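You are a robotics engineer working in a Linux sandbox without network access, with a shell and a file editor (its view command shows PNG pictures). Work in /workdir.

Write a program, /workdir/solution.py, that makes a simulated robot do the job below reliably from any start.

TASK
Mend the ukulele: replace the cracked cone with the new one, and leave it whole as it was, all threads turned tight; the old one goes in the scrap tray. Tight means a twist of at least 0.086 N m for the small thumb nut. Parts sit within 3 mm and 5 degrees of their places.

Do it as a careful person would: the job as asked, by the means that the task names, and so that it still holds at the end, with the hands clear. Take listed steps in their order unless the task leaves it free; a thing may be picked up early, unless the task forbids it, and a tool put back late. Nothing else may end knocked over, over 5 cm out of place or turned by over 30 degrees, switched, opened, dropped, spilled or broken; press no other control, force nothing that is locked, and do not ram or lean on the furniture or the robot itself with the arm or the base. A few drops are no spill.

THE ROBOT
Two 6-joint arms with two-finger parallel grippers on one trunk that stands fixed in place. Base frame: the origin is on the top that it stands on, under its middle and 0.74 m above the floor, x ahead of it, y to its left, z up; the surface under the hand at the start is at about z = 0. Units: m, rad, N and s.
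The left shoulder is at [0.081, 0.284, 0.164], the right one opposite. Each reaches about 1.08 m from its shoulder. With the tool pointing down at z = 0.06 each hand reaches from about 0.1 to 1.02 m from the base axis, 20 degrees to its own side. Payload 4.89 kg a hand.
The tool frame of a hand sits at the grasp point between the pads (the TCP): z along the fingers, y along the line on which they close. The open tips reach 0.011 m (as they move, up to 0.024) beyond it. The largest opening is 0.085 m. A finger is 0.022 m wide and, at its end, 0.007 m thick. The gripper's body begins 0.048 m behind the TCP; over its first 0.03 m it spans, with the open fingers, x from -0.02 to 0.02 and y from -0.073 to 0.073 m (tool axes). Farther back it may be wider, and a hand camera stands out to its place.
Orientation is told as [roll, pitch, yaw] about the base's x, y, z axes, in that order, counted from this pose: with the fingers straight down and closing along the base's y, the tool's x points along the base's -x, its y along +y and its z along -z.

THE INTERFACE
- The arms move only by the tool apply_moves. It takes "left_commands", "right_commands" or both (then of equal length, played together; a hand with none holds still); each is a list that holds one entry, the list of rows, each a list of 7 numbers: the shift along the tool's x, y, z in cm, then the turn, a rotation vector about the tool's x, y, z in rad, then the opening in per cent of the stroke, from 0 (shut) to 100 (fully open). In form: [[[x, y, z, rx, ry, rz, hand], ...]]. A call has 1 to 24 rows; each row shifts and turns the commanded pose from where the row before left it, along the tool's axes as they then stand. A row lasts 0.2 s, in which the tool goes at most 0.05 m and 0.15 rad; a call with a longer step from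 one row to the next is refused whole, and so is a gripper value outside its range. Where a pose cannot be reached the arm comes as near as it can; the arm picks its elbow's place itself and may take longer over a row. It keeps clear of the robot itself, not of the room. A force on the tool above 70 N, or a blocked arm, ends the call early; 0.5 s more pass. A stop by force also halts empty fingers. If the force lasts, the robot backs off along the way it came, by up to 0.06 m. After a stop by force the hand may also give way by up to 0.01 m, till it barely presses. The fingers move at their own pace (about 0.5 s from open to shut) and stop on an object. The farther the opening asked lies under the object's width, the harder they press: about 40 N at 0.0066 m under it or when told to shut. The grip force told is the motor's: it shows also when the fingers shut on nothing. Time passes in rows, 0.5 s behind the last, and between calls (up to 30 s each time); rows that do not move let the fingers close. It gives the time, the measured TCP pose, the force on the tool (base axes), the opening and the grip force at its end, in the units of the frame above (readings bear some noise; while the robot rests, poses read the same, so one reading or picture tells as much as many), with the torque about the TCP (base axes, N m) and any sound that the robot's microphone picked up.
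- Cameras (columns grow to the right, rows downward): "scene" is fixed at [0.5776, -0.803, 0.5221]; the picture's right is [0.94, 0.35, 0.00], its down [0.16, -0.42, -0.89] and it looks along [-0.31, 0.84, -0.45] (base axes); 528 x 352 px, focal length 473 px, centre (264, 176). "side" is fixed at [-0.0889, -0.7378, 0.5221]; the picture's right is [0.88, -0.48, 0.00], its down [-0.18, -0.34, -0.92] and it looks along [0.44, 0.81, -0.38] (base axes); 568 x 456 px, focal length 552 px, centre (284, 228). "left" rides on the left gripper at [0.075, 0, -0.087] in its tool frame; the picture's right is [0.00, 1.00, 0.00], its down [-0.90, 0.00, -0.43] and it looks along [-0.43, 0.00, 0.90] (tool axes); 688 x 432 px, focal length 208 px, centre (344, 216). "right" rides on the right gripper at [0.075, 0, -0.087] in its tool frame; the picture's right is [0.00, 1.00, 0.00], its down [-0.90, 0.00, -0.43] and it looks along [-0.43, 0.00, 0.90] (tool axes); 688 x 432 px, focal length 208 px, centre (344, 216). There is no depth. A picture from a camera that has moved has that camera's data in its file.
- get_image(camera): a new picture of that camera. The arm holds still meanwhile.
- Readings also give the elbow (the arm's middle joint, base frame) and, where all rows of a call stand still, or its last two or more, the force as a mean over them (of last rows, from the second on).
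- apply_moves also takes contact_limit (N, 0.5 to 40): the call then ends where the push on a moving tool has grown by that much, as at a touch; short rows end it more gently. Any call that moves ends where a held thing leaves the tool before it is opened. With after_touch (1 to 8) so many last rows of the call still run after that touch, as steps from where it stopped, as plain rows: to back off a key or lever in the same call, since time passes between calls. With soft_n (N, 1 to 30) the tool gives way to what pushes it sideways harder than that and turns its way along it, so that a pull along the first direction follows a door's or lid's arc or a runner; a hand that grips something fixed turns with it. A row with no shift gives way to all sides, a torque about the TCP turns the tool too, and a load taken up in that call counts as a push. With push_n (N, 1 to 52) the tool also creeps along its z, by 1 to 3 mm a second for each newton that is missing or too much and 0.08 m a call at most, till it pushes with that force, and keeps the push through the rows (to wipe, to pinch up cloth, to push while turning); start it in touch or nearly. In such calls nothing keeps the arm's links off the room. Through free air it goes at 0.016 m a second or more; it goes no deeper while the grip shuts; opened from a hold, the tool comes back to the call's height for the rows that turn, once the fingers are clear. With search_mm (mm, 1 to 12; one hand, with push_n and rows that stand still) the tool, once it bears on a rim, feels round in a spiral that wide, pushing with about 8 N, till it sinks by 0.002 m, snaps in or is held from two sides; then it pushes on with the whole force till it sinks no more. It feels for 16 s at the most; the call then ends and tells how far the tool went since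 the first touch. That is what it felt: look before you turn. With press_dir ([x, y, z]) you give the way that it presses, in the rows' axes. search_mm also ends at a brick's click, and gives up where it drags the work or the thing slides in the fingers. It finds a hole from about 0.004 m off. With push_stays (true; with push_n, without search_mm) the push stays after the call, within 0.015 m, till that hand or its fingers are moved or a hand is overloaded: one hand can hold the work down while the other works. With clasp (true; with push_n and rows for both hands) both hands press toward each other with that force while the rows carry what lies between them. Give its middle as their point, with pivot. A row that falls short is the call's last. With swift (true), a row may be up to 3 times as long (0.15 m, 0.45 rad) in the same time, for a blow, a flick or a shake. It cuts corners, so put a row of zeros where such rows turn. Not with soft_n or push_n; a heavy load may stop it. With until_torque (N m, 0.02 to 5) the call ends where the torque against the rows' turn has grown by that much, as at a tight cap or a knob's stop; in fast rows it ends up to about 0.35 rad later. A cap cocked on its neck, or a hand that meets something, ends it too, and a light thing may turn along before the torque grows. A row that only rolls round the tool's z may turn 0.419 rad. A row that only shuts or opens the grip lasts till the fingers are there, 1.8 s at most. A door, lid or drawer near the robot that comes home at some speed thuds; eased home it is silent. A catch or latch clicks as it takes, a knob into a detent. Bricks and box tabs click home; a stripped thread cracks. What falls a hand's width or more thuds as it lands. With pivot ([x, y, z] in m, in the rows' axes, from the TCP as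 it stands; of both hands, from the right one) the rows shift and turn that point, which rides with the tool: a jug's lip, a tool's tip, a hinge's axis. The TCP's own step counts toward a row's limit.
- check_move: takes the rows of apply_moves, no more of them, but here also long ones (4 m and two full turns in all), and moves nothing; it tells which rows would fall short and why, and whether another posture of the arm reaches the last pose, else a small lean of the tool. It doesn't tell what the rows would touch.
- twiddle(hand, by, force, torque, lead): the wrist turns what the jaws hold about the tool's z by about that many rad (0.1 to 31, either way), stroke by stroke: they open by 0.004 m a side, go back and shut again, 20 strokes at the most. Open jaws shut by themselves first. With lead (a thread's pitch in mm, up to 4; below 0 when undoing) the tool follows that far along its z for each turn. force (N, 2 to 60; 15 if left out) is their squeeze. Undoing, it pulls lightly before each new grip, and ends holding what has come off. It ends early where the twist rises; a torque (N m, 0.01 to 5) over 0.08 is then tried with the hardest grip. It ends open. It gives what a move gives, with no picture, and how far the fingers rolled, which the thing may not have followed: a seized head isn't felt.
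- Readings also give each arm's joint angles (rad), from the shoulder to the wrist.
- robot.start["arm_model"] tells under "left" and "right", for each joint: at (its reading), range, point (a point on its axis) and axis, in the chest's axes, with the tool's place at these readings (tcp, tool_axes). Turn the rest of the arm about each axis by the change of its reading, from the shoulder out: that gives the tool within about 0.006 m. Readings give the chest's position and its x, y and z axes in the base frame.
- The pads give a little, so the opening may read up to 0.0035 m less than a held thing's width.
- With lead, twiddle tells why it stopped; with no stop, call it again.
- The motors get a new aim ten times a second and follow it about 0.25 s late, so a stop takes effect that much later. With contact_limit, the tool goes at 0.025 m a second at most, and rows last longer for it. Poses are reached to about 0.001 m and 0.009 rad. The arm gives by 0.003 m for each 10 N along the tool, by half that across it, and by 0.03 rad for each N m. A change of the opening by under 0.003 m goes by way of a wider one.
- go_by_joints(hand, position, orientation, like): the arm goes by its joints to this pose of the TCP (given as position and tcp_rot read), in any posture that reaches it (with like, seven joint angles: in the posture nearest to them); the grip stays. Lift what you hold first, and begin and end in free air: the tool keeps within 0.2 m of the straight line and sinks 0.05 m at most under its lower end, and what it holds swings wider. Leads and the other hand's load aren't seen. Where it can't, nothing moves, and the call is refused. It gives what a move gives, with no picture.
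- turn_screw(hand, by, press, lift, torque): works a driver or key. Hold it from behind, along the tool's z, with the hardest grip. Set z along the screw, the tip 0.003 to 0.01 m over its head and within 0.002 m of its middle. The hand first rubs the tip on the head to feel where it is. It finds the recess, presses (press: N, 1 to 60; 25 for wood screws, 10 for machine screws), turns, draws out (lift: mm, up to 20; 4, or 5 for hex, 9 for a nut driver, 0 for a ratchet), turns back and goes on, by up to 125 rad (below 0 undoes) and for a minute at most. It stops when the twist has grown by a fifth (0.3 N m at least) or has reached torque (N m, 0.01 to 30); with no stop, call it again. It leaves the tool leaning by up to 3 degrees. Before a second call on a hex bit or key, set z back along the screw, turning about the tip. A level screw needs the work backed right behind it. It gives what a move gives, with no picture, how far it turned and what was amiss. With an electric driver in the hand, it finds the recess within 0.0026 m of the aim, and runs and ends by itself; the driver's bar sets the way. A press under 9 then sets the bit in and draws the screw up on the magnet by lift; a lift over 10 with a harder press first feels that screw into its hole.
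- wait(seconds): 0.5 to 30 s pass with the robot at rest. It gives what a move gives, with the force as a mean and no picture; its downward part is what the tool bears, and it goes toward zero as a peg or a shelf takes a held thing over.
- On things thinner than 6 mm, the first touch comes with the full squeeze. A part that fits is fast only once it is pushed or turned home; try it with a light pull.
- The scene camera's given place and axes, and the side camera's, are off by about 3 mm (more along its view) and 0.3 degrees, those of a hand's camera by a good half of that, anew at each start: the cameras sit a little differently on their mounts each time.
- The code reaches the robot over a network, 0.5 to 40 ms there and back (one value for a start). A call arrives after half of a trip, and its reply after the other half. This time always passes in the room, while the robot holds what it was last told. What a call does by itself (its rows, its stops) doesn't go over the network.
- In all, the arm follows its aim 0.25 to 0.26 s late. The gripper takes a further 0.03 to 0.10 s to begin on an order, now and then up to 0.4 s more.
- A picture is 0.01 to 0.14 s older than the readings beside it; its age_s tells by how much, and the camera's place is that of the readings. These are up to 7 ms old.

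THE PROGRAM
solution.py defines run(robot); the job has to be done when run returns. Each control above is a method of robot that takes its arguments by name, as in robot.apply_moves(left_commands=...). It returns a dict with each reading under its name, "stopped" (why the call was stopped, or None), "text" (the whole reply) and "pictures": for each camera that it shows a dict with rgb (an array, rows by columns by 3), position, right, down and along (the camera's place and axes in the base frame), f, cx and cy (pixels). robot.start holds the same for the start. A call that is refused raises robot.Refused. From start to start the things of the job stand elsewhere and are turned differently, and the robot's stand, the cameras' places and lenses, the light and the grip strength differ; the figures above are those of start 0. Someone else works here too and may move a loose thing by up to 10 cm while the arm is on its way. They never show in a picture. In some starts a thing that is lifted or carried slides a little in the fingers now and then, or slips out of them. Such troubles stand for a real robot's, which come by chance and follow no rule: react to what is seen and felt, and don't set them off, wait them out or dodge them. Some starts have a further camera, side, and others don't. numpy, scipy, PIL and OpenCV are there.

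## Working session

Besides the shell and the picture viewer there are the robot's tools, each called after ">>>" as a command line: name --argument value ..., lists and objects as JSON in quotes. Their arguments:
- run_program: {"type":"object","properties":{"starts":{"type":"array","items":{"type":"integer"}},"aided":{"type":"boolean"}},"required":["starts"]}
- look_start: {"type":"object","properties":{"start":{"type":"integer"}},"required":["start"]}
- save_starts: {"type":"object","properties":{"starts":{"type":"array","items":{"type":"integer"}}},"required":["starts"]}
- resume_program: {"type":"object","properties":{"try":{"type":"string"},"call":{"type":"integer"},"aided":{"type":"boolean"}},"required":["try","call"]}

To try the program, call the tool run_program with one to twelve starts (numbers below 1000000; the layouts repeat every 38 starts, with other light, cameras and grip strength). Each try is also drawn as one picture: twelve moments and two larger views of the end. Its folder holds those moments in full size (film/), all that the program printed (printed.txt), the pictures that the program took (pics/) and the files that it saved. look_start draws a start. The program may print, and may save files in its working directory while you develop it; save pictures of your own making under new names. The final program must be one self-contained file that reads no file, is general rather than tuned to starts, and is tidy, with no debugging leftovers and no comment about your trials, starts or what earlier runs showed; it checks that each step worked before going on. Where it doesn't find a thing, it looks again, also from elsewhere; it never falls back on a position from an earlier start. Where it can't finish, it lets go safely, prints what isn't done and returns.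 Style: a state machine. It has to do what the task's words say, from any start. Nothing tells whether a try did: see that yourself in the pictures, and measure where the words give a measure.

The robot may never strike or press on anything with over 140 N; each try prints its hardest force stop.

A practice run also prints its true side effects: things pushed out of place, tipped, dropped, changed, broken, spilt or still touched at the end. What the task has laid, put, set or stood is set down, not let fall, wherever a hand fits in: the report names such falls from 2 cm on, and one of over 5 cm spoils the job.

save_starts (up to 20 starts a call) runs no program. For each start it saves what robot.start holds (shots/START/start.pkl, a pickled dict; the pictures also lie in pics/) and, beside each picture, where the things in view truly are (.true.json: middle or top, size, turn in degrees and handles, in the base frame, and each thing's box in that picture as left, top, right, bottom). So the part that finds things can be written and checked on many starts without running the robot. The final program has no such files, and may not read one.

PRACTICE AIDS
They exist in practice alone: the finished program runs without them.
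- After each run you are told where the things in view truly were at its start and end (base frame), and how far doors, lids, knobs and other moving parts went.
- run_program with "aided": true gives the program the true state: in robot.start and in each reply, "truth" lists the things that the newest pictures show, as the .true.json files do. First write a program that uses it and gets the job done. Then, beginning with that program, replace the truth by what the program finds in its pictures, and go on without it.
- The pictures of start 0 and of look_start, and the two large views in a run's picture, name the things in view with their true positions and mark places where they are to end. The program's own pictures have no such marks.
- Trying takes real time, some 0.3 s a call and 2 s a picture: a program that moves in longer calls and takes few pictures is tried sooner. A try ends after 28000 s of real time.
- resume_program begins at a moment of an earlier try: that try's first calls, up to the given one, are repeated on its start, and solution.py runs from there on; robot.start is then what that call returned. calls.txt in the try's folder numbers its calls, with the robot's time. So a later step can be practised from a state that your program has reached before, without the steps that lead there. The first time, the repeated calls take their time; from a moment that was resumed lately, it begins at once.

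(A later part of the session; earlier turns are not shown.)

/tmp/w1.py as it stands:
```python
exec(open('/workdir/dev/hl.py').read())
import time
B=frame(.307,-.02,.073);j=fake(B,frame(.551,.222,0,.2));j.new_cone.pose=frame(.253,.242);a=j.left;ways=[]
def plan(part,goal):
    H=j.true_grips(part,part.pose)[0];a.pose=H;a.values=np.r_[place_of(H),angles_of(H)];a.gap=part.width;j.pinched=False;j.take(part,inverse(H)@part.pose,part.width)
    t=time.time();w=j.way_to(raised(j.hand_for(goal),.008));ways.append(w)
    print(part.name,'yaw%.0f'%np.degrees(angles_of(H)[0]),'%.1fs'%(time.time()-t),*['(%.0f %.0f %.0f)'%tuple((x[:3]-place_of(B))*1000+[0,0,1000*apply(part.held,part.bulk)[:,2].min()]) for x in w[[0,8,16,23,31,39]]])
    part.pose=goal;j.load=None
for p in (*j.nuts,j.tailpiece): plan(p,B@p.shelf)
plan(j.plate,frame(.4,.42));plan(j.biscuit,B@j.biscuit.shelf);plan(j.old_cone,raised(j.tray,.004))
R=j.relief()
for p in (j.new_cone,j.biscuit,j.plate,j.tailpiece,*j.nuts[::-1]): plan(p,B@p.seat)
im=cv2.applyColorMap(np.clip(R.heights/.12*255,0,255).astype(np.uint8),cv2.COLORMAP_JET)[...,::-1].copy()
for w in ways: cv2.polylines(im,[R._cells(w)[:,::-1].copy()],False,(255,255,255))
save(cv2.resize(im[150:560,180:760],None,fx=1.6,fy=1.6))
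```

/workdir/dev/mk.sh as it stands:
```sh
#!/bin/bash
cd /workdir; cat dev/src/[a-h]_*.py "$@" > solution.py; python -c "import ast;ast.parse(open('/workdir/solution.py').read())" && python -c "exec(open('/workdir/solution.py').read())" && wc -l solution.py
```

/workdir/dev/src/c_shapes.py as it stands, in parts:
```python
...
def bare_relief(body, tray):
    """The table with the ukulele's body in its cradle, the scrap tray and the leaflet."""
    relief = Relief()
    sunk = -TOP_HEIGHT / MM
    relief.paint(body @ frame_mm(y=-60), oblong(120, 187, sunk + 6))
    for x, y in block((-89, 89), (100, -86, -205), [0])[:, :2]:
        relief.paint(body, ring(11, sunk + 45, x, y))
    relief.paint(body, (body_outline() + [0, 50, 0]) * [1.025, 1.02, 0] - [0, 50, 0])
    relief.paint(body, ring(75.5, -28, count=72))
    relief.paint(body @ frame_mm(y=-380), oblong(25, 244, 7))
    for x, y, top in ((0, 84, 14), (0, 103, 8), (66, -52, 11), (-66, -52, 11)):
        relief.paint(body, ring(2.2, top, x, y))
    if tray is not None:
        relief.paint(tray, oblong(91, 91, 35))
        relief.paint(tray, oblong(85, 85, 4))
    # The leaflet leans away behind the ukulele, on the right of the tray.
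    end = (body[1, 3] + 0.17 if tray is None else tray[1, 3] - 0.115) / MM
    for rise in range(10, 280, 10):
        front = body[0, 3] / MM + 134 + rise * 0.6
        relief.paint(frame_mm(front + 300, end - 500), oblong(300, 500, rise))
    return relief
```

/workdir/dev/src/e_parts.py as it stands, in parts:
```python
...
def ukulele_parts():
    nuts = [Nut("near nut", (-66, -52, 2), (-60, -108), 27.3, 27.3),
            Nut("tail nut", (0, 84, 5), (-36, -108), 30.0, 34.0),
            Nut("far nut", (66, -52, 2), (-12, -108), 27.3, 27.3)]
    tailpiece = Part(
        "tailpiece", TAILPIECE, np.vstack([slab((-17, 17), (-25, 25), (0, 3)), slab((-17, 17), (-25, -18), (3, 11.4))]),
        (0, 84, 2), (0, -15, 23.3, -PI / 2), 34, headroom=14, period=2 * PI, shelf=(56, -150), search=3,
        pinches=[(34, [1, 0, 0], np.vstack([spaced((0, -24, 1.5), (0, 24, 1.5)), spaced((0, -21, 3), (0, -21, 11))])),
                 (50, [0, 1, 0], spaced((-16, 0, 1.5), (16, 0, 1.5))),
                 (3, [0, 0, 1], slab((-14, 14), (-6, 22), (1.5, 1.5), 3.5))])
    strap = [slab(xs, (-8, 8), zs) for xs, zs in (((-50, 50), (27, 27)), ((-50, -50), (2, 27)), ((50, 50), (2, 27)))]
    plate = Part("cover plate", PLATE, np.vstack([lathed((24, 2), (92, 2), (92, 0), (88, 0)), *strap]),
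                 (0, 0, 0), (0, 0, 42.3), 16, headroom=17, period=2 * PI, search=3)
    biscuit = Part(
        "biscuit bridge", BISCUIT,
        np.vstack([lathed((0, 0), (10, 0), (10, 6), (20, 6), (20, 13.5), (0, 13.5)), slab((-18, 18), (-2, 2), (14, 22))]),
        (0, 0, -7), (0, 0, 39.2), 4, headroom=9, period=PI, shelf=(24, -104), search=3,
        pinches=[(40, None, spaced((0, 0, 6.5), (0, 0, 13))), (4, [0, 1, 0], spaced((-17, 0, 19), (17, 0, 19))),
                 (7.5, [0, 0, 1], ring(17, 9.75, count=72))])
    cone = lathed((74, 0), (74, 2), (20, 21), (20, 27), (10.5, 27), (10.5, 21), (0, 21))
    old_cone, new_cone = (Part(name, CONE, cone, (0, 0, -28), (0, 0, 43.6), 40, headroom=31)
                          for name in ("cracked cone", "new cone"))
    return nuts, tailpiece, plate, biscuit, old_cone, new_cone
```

```bash
cd /workdir; cat dev/src/g_hands.py dev/src/h_job.py dev/hook.py
```

```text
# ---------------------------------------------------------------- handling parts

class Workshop(Bench):
    """Picks, carries and places the parts."""

    SPARE = frame_mm(-54, -154)     # a free place on the ukulele's top, for standing a part up

    def __init__(self, robot):
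        super().__init__(robot)
        self.width = 0.0            # of the load between the pads
        self.pinched = False        # whether the load has to be stood up and taken anew

    def pinch_grips(self, part):
        """Grips and their widths by which a part that has fallen over can be stood up, the best first."""
        relief, rated = self.relief(part), []
        for pinch in part.pinches:
            width = pinch[0] * MM
            grips, covered = part.pinch_grips(pinch, self.chance)
            if not len(grips):
                continue
            hands, helds = part.pose @ grips, inverse(grips)
            room = np.minimum(*(self.room_for(relief, hands @ frame(z=back), width) for back in (0.0, 0.015)))
            snug = self.room_for(relief.grown(2 * MM), hands, width) < 0
            pitches, tilts = part.righting(helds)
            stood = frames(pitches[:, None] * [0, 0, 0, 0, 1, 0])
            fall = Relief().clearance(stood @ helds, part.bulk[:200]) - self.room_for(Relief(), stood, width)
            merit = (0.25 * np.minimum(room / MM, 2.5) + 0.08 * np.minimum(covered, 9) - 0.4 * snug
                     - 0.5 * tilt_of(hands) - 0.4 * abs(pitches) - 4 * np.maximum(tilts - 0.15, 0)
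                     - 0.15 * np.maximum(fall / MM + 1, 0))
            rated += [(value, hand, width) for value, hand in zip(merit[room > 0], hands[room > 0])]
        return [(hand, width) for _, hand, width in sorted(rated, key=lambda entry: -entry[0])]

    def choose_grip(self, part):
        """A grip for a part where it lies, its width, and whether it is only a pinch."""
        for hand in self.true_grips(part, part.pose)[:8]:
            if self.arm.reaches(hand):
                return hand, part.width, False
        for hand, width in self.pinch_grips(part)[:200:5]:
            if self.arm.reaches(hand):
                return hand, width, True
        raise Trouble(f"the fingers have no room at the {part.name}")

    def pick(self, part):
        """Takes hold of a part that has just been found."""
        self.use_arm_for(part.pose)
        arm = self.arm
        hand, width, self.pinched = self.choose_grip(part)
        level = tilt_of(part.pose) < 0.01 and not self.pinched
        arm.open_to(width + ELBOW_ROOM)
        self.go_to(hand @ frame(z=0.016))
        if level:
            seen, score = part.shape.find_near([arm.look()], part.pose, part.freedom(4))
            if score < 0.45 or apart(seen, part.pose) > 3.5 * MM:
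                raise Trouble(f"the {part.name} is not where it was seen")
            hand, part.pose = seen @ inverse(part.pose) @ hand, seen
        arm.settle(hand @ frame(z=0.016), 0.7 * MM)
        part.astray = True
        sunk = finger_reach(width) - finger_reach(arm.opening)
        if arm.feel_to(hand, 4.0, 2 * MM):
            if arm.misses(hand)[0] > 2.5 * MM:
                raise Trouble(f"the fingers did not get round the {part.name}")
            hand = hand @ frame(z=(inverse(hand) @ arm.pose)[2, 3] + sunk + MM)
        arm.settle(hand, 0.5 * MM)
        arm.shut()
        if abs(arm.gap - width) > 3.5 * MM or arm.gap < width / 2:
            raise Trouble(f"the fingers missed the {part.name}")
        if level:
            seen, score = part.shape.find_near([arm.look()], part.pose, part.freedom(2))
            held = inverse(arm.pose) @ (seen if score > 0.4 else part.pose)
        else:
            held = inverse(hand) @ part.pose
        self.take(part, held, width)

    def take(self, part, held, width):
        if part.period is None and not self.pinched:
            held = held @ frame(yaw=-angles_of(held)[0])
        self.load, self.width, part.held, part.astray = part, width, held, False

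    def holds(self):
        return self.arm.gap > 0.6 * self.width

    def hand_for(self, pose):
        """The hand's pose that brings the load to this one."""
        part, yaw = self.load, self.arm.easy_yaw
        if part.period == PI:
            yaw += wrap(angles_of(pose @ inverse(part.held))[0] - yaw, PI) + angles_of(part.held)[0]
        return (pose if part.period == 2 * PI else frame(*place_of(pose), yaw)) @ inverse(part.held)

    def carry(self, hand):
        """Takes the load, as low as it can go, to a point over this pose of the hand."""
        arm, part = self.arm, self.load
        start = arm.pose @ part.held
        shift = self.clear_of_foot(part, start) @ inverse(start)
        if np.linalg.norm(place_of(shift)) > 5 * MM:
            arm.rise_to(arm.pose[2, 3] + 8 * MM - start[2, 3], 4 * MM)
            arm.feel_to(shift @ arm.pose, 5.0, 5 * MM)
        way = self.way_to(hand)
        arm.move(frame(*way[0]), 5 * MM, contact_limit=12)
        arm.follow(way, 5 * MM, contact_limit=6)
        if not self.holds():
            raise Trouble(f"the {part.name} left the fingers")

    def lower(self, hand, headroom):
        """Lowers the load till it bears. Gives the height at which the hand stays over this pose."""
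        arm = self.arm
        if not arm.feel_to(raised(hand, headroom), 3.0, 3 * MM):
            arm.settle(raised(hand, headroom))
            if not arm.feel_to(raised(hand, -8 * MM)):
                raise Trouble(f"the {self.load.name} finds no hold")
        if not self.holds():
            raise Trouble(f"the {self.load.name} left the fingers")
        return arm.pose[2, 3] - hand[2, 3]

    def let_go(self, place):
        """Opens the fingers on a load that bears, and notes that it should now be upright at this height."""
        arm, part = self.arm, self.load
        pose = arm.pose @ part.held
        part.pose = frame(*place_of(pose)[:2], place[2, 3], angles_of(pose)[0])
        part.astray = tilt_of(pose) > 0.1
        arm.open_to(self.width + ELBOW_ROOM)
        self.load = None
        arm.back_off(0.025)

    def set_down(self, place, hand=None):
        hand = self.hand_for(place) if hand is None else hand
        self.carry(raised(hand, 8 * MM))
        if self.lower(hand, 8 * MM) > 12 * MM:
            raise Trouble(f"the place for the {self.load.name} is not free")
        self.let_go(place)

    def stand_up(self):
        """Sets a pinched part down as nearly upright as the hand can bring it."""
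        part, place = self.load, self.body @ self.SPARE
        hands = []
        for yaw in np.arange(12) * PI / 6:
            hand = frame(yaw=yaw, pitch=float(part.righting(part.held)[0]))
            centre, foot = place_of(hand @ part.held @ part.shape.centre), apply(hand @ part.held, part.bulk)[:, 2].min()
            hands.append(frame(*place_of(place) - [*centre[:2], foot]) @ hand)
        room = self.room_for(self.relief().grown(4 * MM), np.array(hands), self.width)
        leaning = np.array([hand[0, 2] for hand in hands])
        for at in np.argsort(0.002 * leaning - room):
            if self.arm.reaches(hands[at]):
                return self.set_down(place, hands[at])
        raise Trouble(f"the {part.name} cannot be stood up")

    def seat(self):
        """Lowers the load into its place in the ukulele and keeps hold of it. Tells whether it went in."""
        arm, part = self.arm, self.load
        self.carry(raised(self.hand_for(self.body @ part.entry), part.headroom))
        for attempt in range(4):
            arm.rise_to(self.hand_for(self.body @ part.entry)[2, 3] + part.headroom + 2 * MM, 5 * MM)
            self.follow_body(arm.look())
            hand = self.hand_for(self.body @ part.entry)
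            arm.settle(raised(hand, arm.pose[2, 3] - hand[2, 3]), 0.7 * MM)
            if self.lower(hand, part.headroom) > 1.5 * MM and attempt > 0 and part.search:
                arm.wriggle(part.search)
            if arm.pose[2, 3] - hand[2, 3] < 1.5 * MM and self.holds():
                return True
        return False

    def straddle(self, nut):
        """Puts the open fingers round a nut on its stud."""
        self.use(self.left)
        arm = self.arm

        def grip():
            return frame(*place_of(self.body @ nut.seat @ nut.turning), arm.easy_yaw)

        arm.open_to(nut.width + ELBOW_ROOM)
        self.go_to(raised(grip(), 0.02))
        self.follow_body(arm.look())
        arm.settle(raised(grip(), 0.02), 0.7 * MM)
        if arm.feel_to(grip(), 5.0, 3 * MM) and arm.misses(grip())[0] > 3 * MM:
            raise Trouble(f"the fingers did not get round the {nut.name}")
        arm.settle(grip())

    def undo(self, nut):
        """Turns a nut off its stud and keeps hold of it."""
        self.straddle(nut)
        if not any("come off" in self.arm.twiddle(-25, 30, 0.3)[0] for _ in range(5)):
            raise Trouble(f"the {nut.name} does not come off")
        self.pinched, nut.threaded, nut.turned = False, False, 0.0
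        self.take(nut, inverse(nut.turning), nut.width)

    def drive(self, nut, turn):
        """Turns the nut between the fingers down its thread. Tells whether it has got tight."""
        stopped, turned = self.arm.twiddle(turn, 15, TIGHTENING_TORQUE)
        nut.turned += turned
        self.arm.open_to(nut.width + ELBOW_ROOM)
        self.arm.back_off(0.02)
        return "rose to the torque" in stopped


# ---------------------------------------------------------------- the job

class State(enum.Enum):
    SURVEY = "find the ukulele, the tray and the new cone"
    UNSCREW = "take off the thumb nuts"
    STRIP = "take off the tailpiece, the cover plate and the biscuit bridge"
    SCRAP = "put the cracked cone in the scrap tray"
    REBUILD = "fit the new cone, the biscuit bridge, the cover plate and the tailpiece"
    SCREW = "fit and tighten the thumb nuts"
    CHECK = "check the ukulele"
    DONE = "done"


class Job(Workshop):
    """The state machine. A state looks whether its next part is where it belongs, and else acts on it."""

    TRIES = 12      # passes for one part

    def __init__(self, robot):
        super().__init__(robot)
        self.tries = 0
        self.bare_place = None      # where the cover plate waits on the table

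    def run(self, state=State.SURVEY):
        steps = {State.SURVEY: self.survey, State.UNSCREW: self.unscrew, State.STRIP: self.strip,
                 State.SCRAP: self.scrap, State.REBUILD: self.rebuild, State.SCREW: self.screw,
                 State.CHECK: self.check}
        troubled = False
        while state is not State.DONE and self.tries < self.TRIES:
            self.tries += 1
            try:
                if troubled:
                    self.recover()
                state, troubled = steps[state](), False
            except (Trouble, self.left.robot.Refused) as trouble:
                print(f"While trying to {state.value}: {trouble}.")
                troubled = True
        self.withdraw()
        if state is State.DONE:
            print("The ukulele is mended.")
        else:
            states = list(State)
            print("Not done: " + "; ".join(rest.value for rest in states[states.index(state):-1]) + ".")

    def finish(self, part):
        part.done, self.tries, self.margin = True, 0, 8 * MM

    def recover(self):
        """Takes stock after a trouble: is the load still there, and are the fingers free?"""
        arm, part = self.arm, self.load
        if part and self.holds():
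            self.margin = min(self.margin + 6 * MM, 26 * MM)
            return
        if part:
            self.load, part.astray = None, True
            part.pose = frame(*place_of(arm.pose @ part.held)[:2], 0.0, angles_of(self.body)[0])
            part.pose[2, 3] -= self.relief(part).clearance(part.pose[None], part.bulk)[0]
        elif arm:
            arm.open_to(max(arm.gap + 8 * MM, arm.opening))
        if arm and arm.pose[2, 3] < 0.2:
            arm.back_off(0.03)
            arm.rise_to(TOP_HEIGHT + 0.1, 0.02)

    def withdraw(self):
        """Sets down what the hand may still hold, and takes both hands clear."""
        try:
            if self.load and self.holds():
                self.arm.feel_to(raised(self.arm.pose, -0.2), step=3 * MM)
                self.let_go(self.arm.pose)
        except (Trouble, self.left.robot.Refused) as trouble:
            print(f"While letting go: {trouble}.")
        for arm in (self.left, self.right):
            try:
                arm.open_to(max(arm.gap + 8 * MM, arm.opening))
                arm.rise_to(HIGH)
            except (Trouble, arm.robot.Refused) as trouble:
                print(f"While taking the hands clear: {trouble}.")

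    def fetch(self, part, arrived):
        """Tells whether a part is in the hand with a true grip. If it has arrived it is left alone."""
        if not self.load:
            self.find(part)
            if arrived():
                self.finish(part)
                return False
            self.pick(part)
        if self.pinched:
            self.stand_up()
        return self.load is not None

    def put_aside(self, part):
        if part.small:
            if self.fetch(part, lambda: part.stands_at(self.body @ part.shelf, 6 * MM, 0.3)):
                self.set_down(self.body @ part.shelf)
        else:
            if self.bare_place is None:
                self.bare_place = self.free_place(part.shape.size)
            if self.fetch(part, lambda: part.stands_at(self.bare_place, 0.015)):
                self.set_down(self.bare_place)

    def survey(self):
        self.use(self.left)
        self.new_cone.pose = self.spot_new_cone()
        if self.new_cone.pose is None:
            raise Trouble("the new cone was not found")
        self.tray = self.find_tray(self.overviews())
        return State.UNSCREW

    def unscrew(self):
        nut = next((nut for nut in self.nuts if not nut.done), None)
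        if nut is None:
            return State.STRIP
        if nut.threaded:
            self.undo(nut)
        self.put_aside(nut)
        return State.UNSCREW

    def strip(self):
        part = next((part for part in (self.tailpiece, self.plate, self.biscuit) if not part.done), None)
        if part is None:
            return State.SCRAP
        self.put_aside(part)
        return State.STRIP

    def scrap(self):
        cone = self.old_cone
        if cone.done:
            for part in self.parts:
                part.done = part is cone
            return State.REBUILD
        if self.fetch(cone, lambda: cone.stands_at(raised(self.tray, 4 * MM), 0.03)):
            self.carry(self.hand_for(raised(self.tray, 0.045)))
            pose, score = TRAY.find_near([self.past_load(self.arm.look())], self.tray, LEVEL * 8)
            if score > 0.4:
                self.tray = pose
                self.set_down(raised(pose, 4 * MM))
            else:
                self.arm.rise_to(0.2, 0.01)
                self.tray = self.find_tray([self.past_load(self.arm.look())])
        return State.SCRAP

    def rebuild(self):
        part = next((part for part in (self.new_cone, self.biscuit, self.plate, self.tailpiece) if not part.done), None)
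        if part is None:
            return State.SCREW
        if self.fetch(part, lambda: part.stands_at(self.body @ part.seat, 2.5 * MM, 0.07)):
            seated = self.seat()
            if seated or not part.small:
                self.let_go(self.body @ part.seat)
                part.astray = not seated
            else:
                self.set_down(self.body @ part.shelf)
        return State.REBUILD

    def screw(self):
        nut = next((nut for nut in self.nuts[::-1] if not nut.done), None)
        if nut is None:
            return State.CHECK
        if nut.threaded:
            self.straddle(nut)
            before = nut.turned
            if self.drive(nut, 25) and nut.turned - before < 1.0:
                if nut.turned < nut.TURNS:
                    self.undo(nut)
                    raise Trouble(f"the {nut.name} jams on its thread")
                self.finish(nut)
        elif self.fetch(nut, lambda: False):
            if self.seat():
                self.load, nut.threaded, nut.pose = None, True, self.body @ nut.seat
                self.drive(nut, 20)
            else:
                self.set_down(self.body @ nut.shelf)
        return State.SCREW

    def check(self):
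        for part in (*self.nuts, self.tailpiece, self.plate):
            part.pose = self.body @ part.seat
            pose = self.inspect(part, 0.4)
            if pose is None or apart(pose, self.body @ part.seat) > 3 * MM:
                raise Trouble(f"the {part.name} is not seen in its place")
        return State.DONE


def run(robot):
    Job(robot).run()

# ======================= practice hook (not part of the final program)
import pickle as _pk, traceback as _tb, functools as _ft, time as _tm
_S={'n':0,'clock':0,'depth':0,'truth':None,'calls':0,'job':None}
def _log(*a):
    with open('log.txt','a') as f: print(f"[{_S['clock']:.0f} c{_S['calls']}]"+' '*_S['depth'],*a,file=f)
def _f(x):
    if isinstance(x,np.ndarray) and x.shape==(4,4): return '<%.1f %.1f %.1f|%.0f %.1f %.1f>'%(*(x[:3,3]*1000),*np.degrees(angles_of(x)))
    if isinstance(x,Part): return x.name
    if isinstance(x,Arm): return x.side
    if isinstance(x,(View,dict)) or callable(x): return '.'
    if isinstance(x,(tuple,list)): return '('+' '.join(_f(y) for y in x[:5])+')'
    if isinstance(x,(float,np.floating)): return '%.4f'%x
    if isinstance(x,np.ndarray): return str((x*1000).round().tolist())[:40]
    return str(x)[:60]
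def _tr(name,near):
    name='small thumb nut' if name.endswith('nut') else name
    c=[t for t in (_S['truth'] or []) if t['name'].endswith(name) and 'centre' in t]
    if not c or near is None: return ''
    t=min(c,key=lambda t:np.linalg.norm(np.array(t['centre'][:2])-near[:2,3]))
    return 'TRUE(%d %d f%d y%d t%d)'%(round(t['centre'][0]*1000),round(t['centre'][1]*1000),round(t['foot_top_z'][0]*1000),(t['yaw']+270)%360-180,t['tilt'])
def _wrap(cls,name,after=None,both=False):
    fn=getattr(cls,name)
    @_ft.wraps(fn)
    def w(self,*a,**k):
        if after is None or both: _log('>',name,*map(_f,a))
        _S['depth']+=1
        try: r=fn(self,*a,**k)
        except Trouble as e:
            if not hasattr(e,'seen'): e.seen=1;_log('!! TROUBLE',name,e)
            raise
        finally: _S['depth']-=1
        if after is not None: _log(name,*map(_f,a),'->',_f(r),after(self,*a))
        return r
    setattr(cls,name,w)
_read=Arm.read
def _read2(self,reply):
    _S['clock']=reply['clock'];_S['truth']=reply.get('truth',_S['truth']);self.reply=reply;r=_read(self,reply);j=_S['job']
    if j is not None:
        _S['calls']+=1
        st=reply['stopped']
        if st and 'as much as was asked' not in st: _log('STOP',st[:160])
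        if j.load is not None and _S['truth']: _log('   ~',_f(self.pose@j.load.held),_tr(j.load.name,self.pose),'gap%.1f'%(self.gap*1000))
    return r
Arm.read=_read2
def _look(self):
    if self.hurried: self._stand()
    rep=self.robot.get_image(camera=self.side);p=dict(rep['pictures'][self.side]);_S['truth']=rep.get('truth');_S['n']+=1;_S['calls']+=1;j=_S['job']
    p.update(hand=self.pose,mount=self.mount,gap=self.gap,truth=_S['truth'],side=self.side,body=j.body,tray=j.tray,load=j.load and (j.load.name,j.load.held),poses={q.name:q.pose for q in j.parts})
    _pk.dump(p,open(f"p{_S['n']:03d}.pkl",'wb'));_log('pic',_S['n'],_f(self.pose))
    return View(p,self.pose,self.mount,self.gap)
Arm.look=_look
_names={id(v):k for k,v in list(globals().items()) if isinstance(v,Shape)}
_fn=Shape.find_near
def _fn2(self,views,pose,*a,**k):
    r=_fn(self,views,pose,*a,**k);n=_names.get(id(self),'?')
    _log('  see',n,_f(r[0]),'s%.2f'%r[1],_tr({'NUT':'nut','TAILPIECE':'tailpiece','PLATE':'cover plate','BISCUIT':'biscuit bridge','CONE':'cone','BRIGHT_CONE':'new cone','TRAY':'scrap tray'}.get(n,'?'),r[0]));return r
Shape.find_near=_fn2
_st=lambda a,*_:_f(a.pose)+' F'+str(a.reply[a.side+'_wrist_force'])+' gap%.1f'%(a.gap*1000)
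for _n in ('settle','feel_to','wriggle','shut','twiddle'): _wrap(Arm,_n,_st)
for _n in ('lower','free_place','take','choose_grip'): _wrap(Job,_n,lambda j,*_:(_f(j.load.held) if j.load else ''))
_wrap(Job,'resolve',lambda j,p,v,near:_tr(p.name,frame(*near)))
_wrap(Job,'find',lambda j,p:_f(p.pose)+_tr(p.name,p.pose),True)
_wrap(Job,'calibrate',lambda j:_f(j.body))
_wrap(Job,'seat',lambda j:'',True)
for _n in ('pick','search','carry','let_go','set_down','stand_up','recover','straddle','undo','finish','withdraw'): _wrap(Job,_n)
_way=Job.way_to
def _way2(self,t):
    w=_way(self,t)
    if self.load: _log('way',*['(%.0f %.0f %.0f)'%tuple((x[:3]-place_of(self.body))*1000+[0,0,1000*apply(self.load.held,self.load.bulk)[:,2].min()]) for x in w[[0,8,16,23,31,39]]])
    return w
Job.way_to=_way2
def _state(name):
    fn=getattr(Job,name)
    def w(self):
        _log('=====',name,self.tries)
        try: return fn(self)
        except Exception as e:
            if not hasattr(e,'seen'): _log('!! TROUBLE',name,repr(e))
            raise
    setattr(Job,name,w)
for _n in ('survey','unscrew','strip','scrap','rebuild','screw','check'): _state(_n)
def _go(j): j.run()
def run(robot):
    try:
        j=Job(robot);_S['job']=j;_go(j)
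    except Exception:
        _log(_tb.format_exc());print(_tb.format_exc()[-600:])
```

```bash
cd /workdir; sed -i 's/shelf=(56, -150)/shelf=(59, -149)/' dev/src/e_parts.py; sed -i 's/oblong(25, 244, 7)/oblong(24, 244, 7)/' dev/src/c_shapes.py; timeout 500 python /tmp/w1.py 2>&1 | tail -40; dev/mk.sh dev/hook.py
```

```text
near nut yaw0 0.2s (-66 -52 19) (-52 -62 17) (-46 -73 10) (-46 -83 10) (-51 -95 8) (-60 -108 8)
tail nut yaw-75 0.1s (0 84 22) (-60 55 22) (-79 17 22) (-73 -20 30) (-54 -64 19) (-36 -108 18)
far nut yaw0 0.2s (66 -52 19) (45 -57 19) (27 -66 19) (13 -76 19) (-1 -90 19) (-12 -108 21)
tailpiece yaw-90 0.2s (0 69 22) (-44 7 35) (-31 -40 35) (5 -76 23) (46 -116 15) (59 -164 8)
cover plate yaw0 0.2s (0 0 23) (-24 99 24) (-37 196 16) (-30 277 -26) (10 363 -26) (93 440 -28)
biscuit bridge yaw0 0.2s (0 0 7) (5 -21 7) (10 -43 7) (14 -61 8) (19 -83 8) (24 -104 17)
cracked cone yaw0 0.2s (0 0 20) (65 34 23) (87 113 9) (99 188 -20) (139 247 -27) (244 242 -28)
new cone yaw0 0.2s (-54 262 -28) (-73 202 -27) (-90 143 9) (-91 93 9) (-66 42 23) (0 -0 23)
biscuit bridge yaw0 0.2s (24 -104 17) (19 -83 8) (14 -61 8) (10 -43 7) (5 -21 7) (0 -0 7)
cover plate yaw0 0.3s (93 440 -28) (81 348 -26) (77 255 -26) (70 174 16) (48 84 25) (0 -0 23)
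tailpiece yaw-90 0.2s (59 -164 8) (46 -116 16) (5 -76 24) (-31 -40 35) (-44 7 36) (0 69 22)
far nut yaw0 0.2s (-12 -108 20) (4 -97 19) (20 -85 19) (34 -75 19) (50 -63 19) (66 -52 19)
tail nut yaw0 0.2s (-36 -108 18) (-54 -64 19) (-73 -20 19) (-79 17 19) (-60 55 19) (0 84 22)
near nut yaw0 0.2s (-60 -108 8) (-49 -95 8) (-48 -83 10) (-51 -74 17) (-58 -63 19) (-66 -52 19)
1675 solution.py
```

>>> run_program --starts '[0,1]' --aided true

```text
start 0: the program ran to its end; ended at 1785 s after 677 calls; force stops 0; side effects: none; picture: runs/014_start0/film.png
truly, at the start (base frame, m): new cone middle [0.253, 0.242, 0.014], turned 71.0 degrees; biscuit bridge middle [0.307, -0.02, 0.077], turned -90.0 degrees; cover plate middle [0.307, -0.02, 0.086], turned -90.0 degrees; tailpiece middle [0.307, 0.064, 0.081], turned -90.0 degrees; small thumb nut middle [0.307, 0.064, 0.086], turned -90.0 degrees; small thumb nut middle [0.373, -0.072, 0.083], turned -90.0 degrees; small thumb nut middle [0.241, -0.072, 0.083], turned -90.0 degrees; cracked cone middle [0.307, -0.02, 0.059], turned -90.0 degrees; scrap tray top [0.551, 0.222, 0.004], turned -78.0 degrees; leaflet middle [0.583, -0.13, 0.133], turned -84.0 degrees; scrap tray middle [0.551, 0.222, 0.018], turned -78.0 degrees; resonator ukulele middle [0.307, -0.218, 0.047], turned -90.0 degrees
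truly, at the end (base frame, m): new cone middle [0.302, -0.017, 0.059], turned 72.0 degrees; biscuit bridge middle [0.302, -0.016, 0.077], turned -90.0 degrees; cover plate middle [0.304, -0.017, 0.086], turned -89.0 degrees; tailpiece middle [0.301, 0.066, 0.081], turned -90.0 degrees; small thumb nut middle [0.301, 0.066, 0.085], turned 39.0 degrees; small thumb nut middle [0.37, -0.068, 0.082], turned -130.0 degrees; small thumb nut middle [0.238, -0.071, 0.082], turned 25.0 degrees; cracked cone middle [0.551, 0.222, 0.018], turned -89.0 degrees; scrap tray top [0.551, 0.222, 0.004], turned -78.0 degrees; resonator ukulele middle [0.307, -0.215, 0.047], turned -89.0 degrees; leaflet middle [0.583, -0.13, 0.133], turned -84.0 degrees
The ukulele is mended.

start 1: the program ran to its end; ended at 1672 s after 589 calls; force stops 0; side effects: none; picture: runs/014_start1/film.png
truly, at the start (base frame, m): new cone middle [0.243, 0.375, 0.014], turned -12.0 degrees; biscuit bridge middle [0.357, 0.03, 0.077], turned -90.0 degrees; cover plate middle [0.357, 0.03, 0.086], turned -90.0 degrees; tailpiece middle [0.357, 0.114, 0.081], turned -90.0 degrees; small thumb nut middle [0.357, 0.114, 0.086], turned -90.0 degrees; small thumb nut middle [0.423, -0.022, 0.083], turned -90.0 degrees; small thumb nut middle [0.291, -0.022, 0.083], turned -90.0 degrees; cracked cone middle [0.357, 0.03, 0.059], turned -90.0 degrees; scrap tray top [0.48, 0.298, 0.004], turned -112.0 degrees; leaflet middle [0.654, -0.073, 0.133], turned -94.0 degrees; resonator ukulele middle [0.357, -0.168, 0.047], turned -90.0 degrees; scrap tray middle [0.48, 0.298, 0.018], turned -112.0 degrees
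truly, at the end (base frame, m): new cone middle [0.353, 0.033, 0.059], turned -12.0 degrees; biscuit bridge middle [0.353, 0.033, 0.077], turned -90.0 degrees; cover plate middle [0.354, 0.032, 0.086], turned -89.0 degrees; tailpiece middle [0.352, 0.115, 0.081], turned -94.0 degrees; small thumb nut middle [0.353, 0.117, 0.085], turned -147.0 degrees; small thumb nut middle [0.421, -0.018, 0.082], turned -121.0 degrees; small thumb nut middle [0.288, -0.02, 0.082], turned -127.0 degrees; cracked cone middle [0.481, 0.299, 0.018], turned -89.0 degrees; scrap tray top [0.48, 0.298, 0.004], turned -112.0 degrees; resonator ukulele middle [0.357, -0.165, 0.047], turned -89.0 degrees; leaflet middle [0.654, -0.073, 0.133], turned -94.0 degrees
While trying to take off the tailpiece, the cover plate and the biscuit bridge: the left arm cannot get there.
The ukulele is mended.
```

```bash
cd /workdir; grep -v '   ~\|settle\|^.\{0,22\}pic' runs/014_start0/log.txt | cut -c1-170 | head -330 | tail -330 | awk 'NR<=150'
```

```text
[0 c0] ===== survey 1
[13 c8]    see BODY <307.1 -21.5 73.0|-0 0.0 0.0> s0.86 
[34 c27]    see BODY <306.8 -22.6 73.0|-0 0.0 0.0> s0.75 
[34 c27] calibrate -> None <307.1 -20.0 73.0|-0 0.0 0.0>
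[40 c31]   see BRIGHT_CONE <254.3 240.7 0.0|0 0.0 0.0> s1.00 TRUE(253 242 f0 y161 t0)
[40 c31]   see BRIGHT_CONE <-19.5 -19.1 0.0|0 0.0 0.0> s0.27 TRUE(253 242 f0 y161 t0)
[40 c31]   see BRIGHT_CONE <548.1 11.4 0.0|0 0.0 0.0> s0.17 TRUE(253 242 f0 y161 t0)
[41 c33]   see TRAY <551.3 219.9 0.0|101 0.0 0.0> s0.70 TRUE(551 222 f0 y12 t0)
[41 c33] ===== unscrew 2
[41 c33] > undo near nut
[41 c33]  > straddle near nut
[46 c37]     see BODY <307.4 -20.4 73.0|-0 0.0 0.0> s0.84 
[49 c38]   feel_to <241.3 -72.3 102.3|0 0.0 0.0> 5.0000 0.0030 -> False <239.8 -72.0 103.5|0 -0.4 0.1> F[-0.6, 0.2, -0.8] gap30.1
[120 c40]  twiddle -25 30 0.3000 -> ( 17.4530) <240.6 -71.1 103.1|100 0.0 0.7> F[0.7, -0.3, -0.7] gap27.5
[189 c41]  twiddle -25 30 0.3000 -> ( 15.7080) <240.1 -70.7 104.2|100 0.0 0.2> F[0.6, 0.7, -1.0] gap27.5
[218 c42]   STOP it has come off its thread and is still held
[218 c42]  twiddle -25 30 0.3000 -> (it has come off its thread and is still held 6.2830) <239.4 -71.1 109.4|100 0.4 0.2> F[-0.4, 0.1, -0.9] gap18.2
[218 c42]  take near nut <0.0 0.0 -27.3|0 0.0 0.0> 0.0180 -> None <0.0 0.0 -27.3|0 0.0 0.0>
[218 c42] > set_down <247.1 -128.3 73.0|-0 0.0 0.0>
[218 c42]  > carry <247.1 -128.3 108.3|0 0.0 0.0>
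[218 c42]   way (-68 -51 19) (-50 -60 16) (-43 -71 10) (-44 -82 10) (-51 -95 10) (-60 -108 8)
[224 c45]   feel_to <247.1 -128.3 108.3|0 0.0 0.0> 3.0000 0.0030 -> False <247.0 -129.1 107.7|0 0.0 -0.1> F[-0.4, 0.6, 0.8] gap18.2
[235 c56]   feel_to <247.1 -128.3 92.3|0 0.0 0.0> -> True <246.1 -127.8 98.2|0 0.0 -0.1> F[0.7, -0.3, 0.7] gap18.2
[235 c56]  lower <247.1 -128.3 100.3|0 0.0 0.0> 0.0080 -> -0.0021 <0.0 0.0 -27.3|0 0.0 0.0>
[235 c56]  > let_go <247.1 -128.3 73.0|-0 0.0 0.0>
[237 c58] ===== unscrew 3
[237 c58] > find near nut
[239 c61]    see BODY <306.4 -19.7 73.0|-0 0.0 0.0> s0.91 
[239 c61]    see NUT <246.5 -128.0 73.0|0 0.0 0.0> s0.86 TRUE(247 -128 f73 y2 t0)
[239 c61] find near nut -> None <246.5 -128.0 73.0|0 0.0 0.0>TRUE(247 -128 f73 y2 t0)
[239 c61] > finish near nut
[239 c61] ===== unscrew 1
[239 c61] > undo tail nut
[239 c61]  > straddle tail nut
[244 c65]     see BODY <306.0 -19.4 73.0|-0 0.0 0.0> s0.88 
[246 c66]   feel_to <306.1 64.6 112.0|0 0.0 0.0> 5.0000 0.0030 -> False <306.6 63.4 112.8|0 -0.1 0.0> F[-0.1, -0.1, 0.3] gap30.3
[320 c69]  twiddle -25 30 0.3000 -> ( 17.6280) <305.6 65.0 112.2|110 -0.2 0.4> F[-0.8, -0.5, 1.1] gap26.8
[390 c70]  twiddle -25 30 0.3000 -> ( 15.7080) <305.1 64.5 112.5|110 0.1 0.4> F[-0.2, 0.6, 0.2] gap27.9
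[418 c71]   STOP it has come off its thread and is still held
[418 c71]  twiddle -25 30 0.3000 -> (it has come off its thread and is still held 6.2830) <304.8 64.9 118.8|110 0.5 0.2> F[-0.4, 0.9, -0.1] gap18.1
[418 c71]  take tail nut <0.0 0.0 -34.0|0 0.0 0.0> 0.0180 -> None <0.0 0.0 -34.0|0 0.0 0.0>
[418 c71] > set_down <269.8 -127.4 73.0|-0 0.0 0.0>
[418 c71]  > carry <269.8 -127.4 115.0|0 0.0 0.0>
[418 c71]   way (-1 84 22) (-61 55 19) (-80 17 19) (-74 -20 19) (-54 -64 19) (-36 -108 17)
[432 c76]   feel_to <269.8 -127.4 115.0|0 0.0 0.0> 3.0000 0.0030 -> False <269.4 -127.2 116.0|-0 0.1 0.0> F[-0.5, 0.2, 0.0] gap18.1
[437 c79]   feel_to <269.8 -127.4 99.0|0 0.0 0.0> -> True <270.0 -126.0 104.1|0 -0.2 0.1> F[0.9, 0.8, 0.0] gap18.1
[437 c79]  lower <269.8 -127.4 107.0|0 0.0 0.0> 0.0080 -> -0.0029 <0.0 0.0 -34.0|0 0.0 0.0>
[437 c79]  > let_go <269.8 -127.4 73.0|-0 0.0 0.0>
[439 c81] ===== unscrew 2
[439 c81] > find tail nut
[441 c84]    see BODY <304.9 -19.3 73.0|0 0.0 0.0> s0.90 
[441 c84]    see NUT <270.1 -125.9 73.0|1 0.0 0.0> s0.84 TRUE(270 -126 f73 y-1 t0)
[441 c84] find tail nut -> None <270.1 -125.9 73.0|1 0.0 0.0>TRUE(270 -126 f73 y-1 t0)
[441 c84] > finish tail nut
[441 c84] ===== unscrew 1
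[441 c84] > undo far nut
[441 c84]  > straddle far nut
[445 c88]     see BODY <304.3 -19.7 73.0|0 0.0 0.0> s0.73 
[448 c90]   feel_to <370.7 -71.2 102.3|0 0.0 0.0> 5.0000 0.0030 -> False <369.9 -71.4 101.1|-0 0.0 0.0> F[-0.6, -0.8, -0.5] gap29.6
[523 c93]  twiddle -25 30 0.3000 -> ( 17.6280) <370.6 -69.0 105.0|109 -0.2 0.5> F[1.1, 0.8, 0.9] gap27.8
[592 c94]  twiddle -25 30 0.3000 -> ( 15.7080) <371.3 -69.6 106.8|110 0.2 0.5> F[0.8, -0.5, 0.2] gap27.8
[621 c95]   STOP it has come off its thread and is still held
[621 c95]  twiddle -25 30 0.3000 -> (it has come off its thread and is still held 6.2830) <370.6 -69.7 111.2|110 0.3 0.4> F[-0.9, 0.4, 0.5] gap18.2
[621 c95]  take far nut <0.0 0.0 -27.3|0 0.0 0.0> 0.0180 -> None <0.0 0.0 -27.3|0 0.0 0.0>
[621 c95] > set_down <293.1 -127.8 73.0|0 0.0 0.0>
[621 c95]  > carry <293.1 -127.8 108.3|0 0.0 0.0>
[621 c95]   way (66 -50 19) (46 -56 19) (28 -64 19) (14 -75 19) (0 -90 19) (-11 -108 20)
[628 c98]   feel_to <293.1 -127.8 108.3|0 0.0 0.0> 3.0000 0.0030 -> False <294.2 -126.9 108.9|0 0.4 0.1> F[0.5, -0.2, 0.3] gap18.2
[633 c102]   feel_to <293.1 -127.8 92.3|0 0.0 0.0> -> True <292.9 -128.5 101.4|0 -0.1 0.3> F[-1.2, 0.4, 0.4] gap18.2
[633 c102]  lower <293.1 -127.8 100.3|0 0.0 0.0> 0.0080 -> 0.0011 <0.0 0.0 -27.3|0 0.0 0.0>
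[633 c102]  > let_go <293.1 -127.8 73.0|0 0.0 0.0>
[635 c104] ===== unscrew 2
[635 c104] > find far nut
[637 c107]    see BODY <303.8 -18.4 73.0|1 0.0 0.0> s0.89 
[637 c107]    see NUT <293.0 -127.7 73.0|0 0.0 0.0> s0.84 TRUE(293 -128 f73 y6 t0)
[637 c107] find far nut -> None <293.0 -127.7 73.0|0 0.0 0.0>TRUE(293 -128 f73 y6 t0)
[637 c107] > finish far nut
[637 c107] ===== unscrew 1
[637 c107] ===== strip 2
[637 c107] > find tailpiece
[642 c111]    see BODY <303.6 -18.5 73.0|1 0.0 0.0> s0.87 
[642 c111]    see TAILPIECE <302.4 65.4 75.0|1 0.0 0.0> s0.69 TRUE(302 65 f75 y1 t0)
[642 c111] find tailpiece -> None <302.4 65.4 75.0|1 0.0 0.0>TRUE(302 65 f75 y1 t0)
[642 c111]  choose_grip tailpiece -> (<302.7 50.4 98.3|-89 0.0 0.0> 0.0340 False) 
[644 c114]    see TAILPIECE <302.6 65.7 75.0|0 0.0 0.0> s0.63 TRUE(302 65 f75 y1 t0)
[648 c116]  feel_to <302.7 50.7 98.3|-90 0.0 0.0> 4.0000 0.0020 -> False <302.8 50.3 99.2|-89 0.0 0.0> F[0.2, -0.1, 0.1] gap45.4
[650 c117]  shut -> None <302.7 50.3 99.5|-89 0.0 0.0> F[0.4, 0.5, 0.9] gap34.0
[650 c118]    see TAILPIECE <302.5 66.1 75.0|1 0.0 0.0> s0.74 TRUE(302 65 f75 y1 t0)
[650 c118]  take tailpiece <-15.8 -0.0 -24.5|91 0.0 0.0> 0.0340 -> None <-15.8 -0.0 -24.5|91 0.0 0.0>
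[650 c118] > set_down <364.8 -166.5 73.0|1 0.0 0.0>
[650 c118]  > carry <364.9 -182.3 105.5|-90 0.0 0.0>
[650 c118]   way (-1 69 22) (38 28 35) (46 -21 35) (42 -67 19) (41 -118 15) (61 -164 14)
[665 c123]   feel_to <364.9 -182.3 105.5|-90 0.0 0.0> 3.0000 0.0030 -> False <364.7 -182.8 106.0|-90 0.1 -0.1> F[-0.3, -0.3, 0.1] gap34.0
[675 c134]   feel_to <364.9 -182.3 89.5|-90 0.0 0.0> -> True <364.9 -182.4 97.4|-90 0.0 -0.1> F[0.2, 0.6, 0.1] gap34.0
[675 c134]  lower <364.9 -182.3 97.5|-90 0.0 0.0> 0.0080 -> -0.0001 <-15.8 -0.0 -24.5|91 0.0 0.0>
[675 c134]  > let_go <364.8 -166.5 73.0|1 0.0 0.0>
[678 c136] ===== strip 3
[678 c136] > find tailpiece
[679 c139]    see BODY <303.9 -18.3 73.0|1 0.0 0.0> s0.83 
[679 c139]    see TAILPIECE <364.5 -167.8 73.0|1 0.0 0.0> s0.67 TRUE(365 -168 f73 y0 t0)
[679 c139] find tailpiece -> None <364.5 -167.8 73.0|1 0.0 0.0>TRUE(365 -168 f73 y0 t0)
[679 c139] > finish tailpiece
[679 c139] ===== strip 1
[692 c151] free_place 0.0920 -> <378.9 406.7 0.0|1 0.0 0.0> 
[692 c151] > find cover plate
[699 c155]    see BODY <303.6 -18.6 73.0|1 0.0 0.0> s0.90 
[699 c155]    see PLATE <303.4 -18.5 73.0|1 0.0 0.0> s0.91 TRUE(304 -18 f73 y1 t0)
[699 c155] find cover plate -> None <303.4 -18.5 73.0|1 0.0 0.0>TRUE(304 -18 f73 y1 t0)
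[699 c155]  choose_grip cover plate -> (<303.4 -18.5 115.3|1 0.0 0.0> 0.0160 False) 
[702 c158]    see PLATE <303.6 -18.4 73.0|1 0.0 0.0> s0.90 TRUE(304 -18 f73 y1 t0)
[706 c161]  feel_to <303.6 -18.4 115.3|1 0.0 0.0> 4.0000 0.0020 -> False <303.4 -17.9 115.3|1 -0.1 0.0> F[-0.7, -0.5, -0.1] gap27.7
[712 c169]  shut -> None <303.5 -18.1 114.6|1 0.3 0.1> F[0.0, 1.0, 2.5] gap16.1
[712 c170]    see PLATE <303.4 -18.0 73.0|1 0.0 0.0> s0.91 TRUE(304 -18 f73 y1 t0)
[712 c170]  take cover plate <0.1 0.0 -41.6|0 -0.3 -0.1> 0.0160 -> None <0.1 0.0 -41.6|0 -0.3 -0.1>
[712 c170] > set_down <378.9 406.7 0.0|1 0.0 0.0>
[712 c170]  > carry <379.0 406.6 49.6|1 0.3 0.1>
[712 c170]   way (-0 0 22) (50 81 24) (82 166 14) (96 242 -27) (95 332 -27) (75 425 -28)
[738 c176]   feel_to <379.0 406.6 49.6|1 0.3 0.1> 3.0000 0.0030 -> False <378.7 405.8 50.1|1 0.3 0.2> F[0.5, 0.4, -1.4] gap16.1
[744 c181]   feel_to <379.0 406.6 33.6|1 0.3 0.1> -> True <379.3 406.4 41.7|1 0.3 0.2> F[-0.2, 0.2, -1.3] gap16.1
[744 c181]  lower <379.0 406.6 41.6|1 0.3 0.1> 0.0080 -> 0.0001 <0.1 0.0 -41.6|0 -0.3 -0.1>
[744 c181]  > let_go <378.9 406.7 0.0|1 0.0 0.0>
[746 c183] ===== strip 2
[746 c183] > find cover plate
[748 c186]    see PLATE <379.3 406.7 0.0|1 0.0 0.0> s0.93 TRUE(379 407 f0 y1 t0)
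[748 c186] find cover plate -> None <379.3 406.7 0.0|1 0.0 0.0>TRUE(379 407 f0 y1 t0)
[748 c186] > finish cover plate
[748 c186] ===== strip 1
[748 c186] > find biscuit bridge
[755 c191]    see BODY <303.8 -18.5 73.0|1 0.0 0.0> s0.87 
[755 c191]    see BISCUIT <303.6 -18.6 66.0|1 0.0 0.0> s0.97 TRUE(304 -19 f66 y1 t0)
[755 c191] find biscuit bridge -> None <303.6 -18.6 66.0|1 0.0 0.0>TRUE(304 -19 f66 y1 t0)
[755 c191]  choose_grip biscuit bridge -> (<303.6 -18.6 105.2|1 0.0 0.0> 0.0040 False) 
[758 c194]    see BISCUIT <303.7 -18.3 66.0|1 0.0 0.0> s0.91 TRUE(304 -19 f66 y1 t0)
[761 c196]  feel_to <303.7 -18.3 105.2|1 0.0 0.0> 4.0000 0.0020 -> False <303.8 -17.6 104.3|1 0.5 -0.0> F[0.4, 0.3, -0.4] gap16.6
[765 c201]  shut -> None <303.9 -18.2 105.2|1 -0.1 -0.3> F[-0.9, 0.0, -0.3] gap4.3
[765 c202]    see BISCUIT <303.9 -18.0 66.0|2 0.0 0.0> s0.84 TRUE(304 -18 f66 y1 t0)
[765 c202]  take biscuit bridge <-0.1 0.4 -39.2|1 0.1 0.3> 0.0040 -> None <-0.1 0.4 -39.2|1 0.1 0.3>
[765 c202] > set_down <329.2 -122.1 73.0|1 0.0 0.0>
[765 c202]  > carry <329.2 -122.3 120.2|-0 -0.1 -0.3>
[765 c202]   way (0 0 7) (5 -21 7) (11 -42 7) (15 -61 8) (20 -82 8) (25 -104 8)
[772 c205]   feel_to <329.2 -122.3 120.2|-0 -0.1 -0.3> 3.0000 0.0030 -> False <329.2 -122.2 119.8|-0 -0.1 -0.2> F[0.1, 0.1, -0.4] gap4.3
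[775 c206]   feel_to <329.2 -122.3 104.2|-0 -0.1 -0.3> -> True <329.7 -122.9 112.8|0 -0.1 -0.2> F[-0.3, 0.1, 0.0] gap4.3
[775 c206]  lower <329.2 -122.3 112.2|-0 -0.1 -0.3> 0.0080 -> 0.0006 <-0.1 0.4 -39.2|1 0.1 0.3>
[775 c206]  > let_go <329.2 -122.1 73.0|1 0.0 0.0>
[777 c208] ===== strip 2
[777 c208] > find biscuit bridge
[779 c211]    see BODY <303.9 -18.4 73.0|1 0.0 0.0> s0.85 
[779 c211]    see BISCUIT <329.6 -122.8 73.0|0 0.0 0.0> s0.90 TRUE(329 -123 f73 y0 t0)
[779 c211] find biscuit bridge -> None <329.6 -122.8 73.0|0 0.0 0.0>TRUE(329 -123 f73 y0 t0)
[779 c211] > finish biscuit bridge
```

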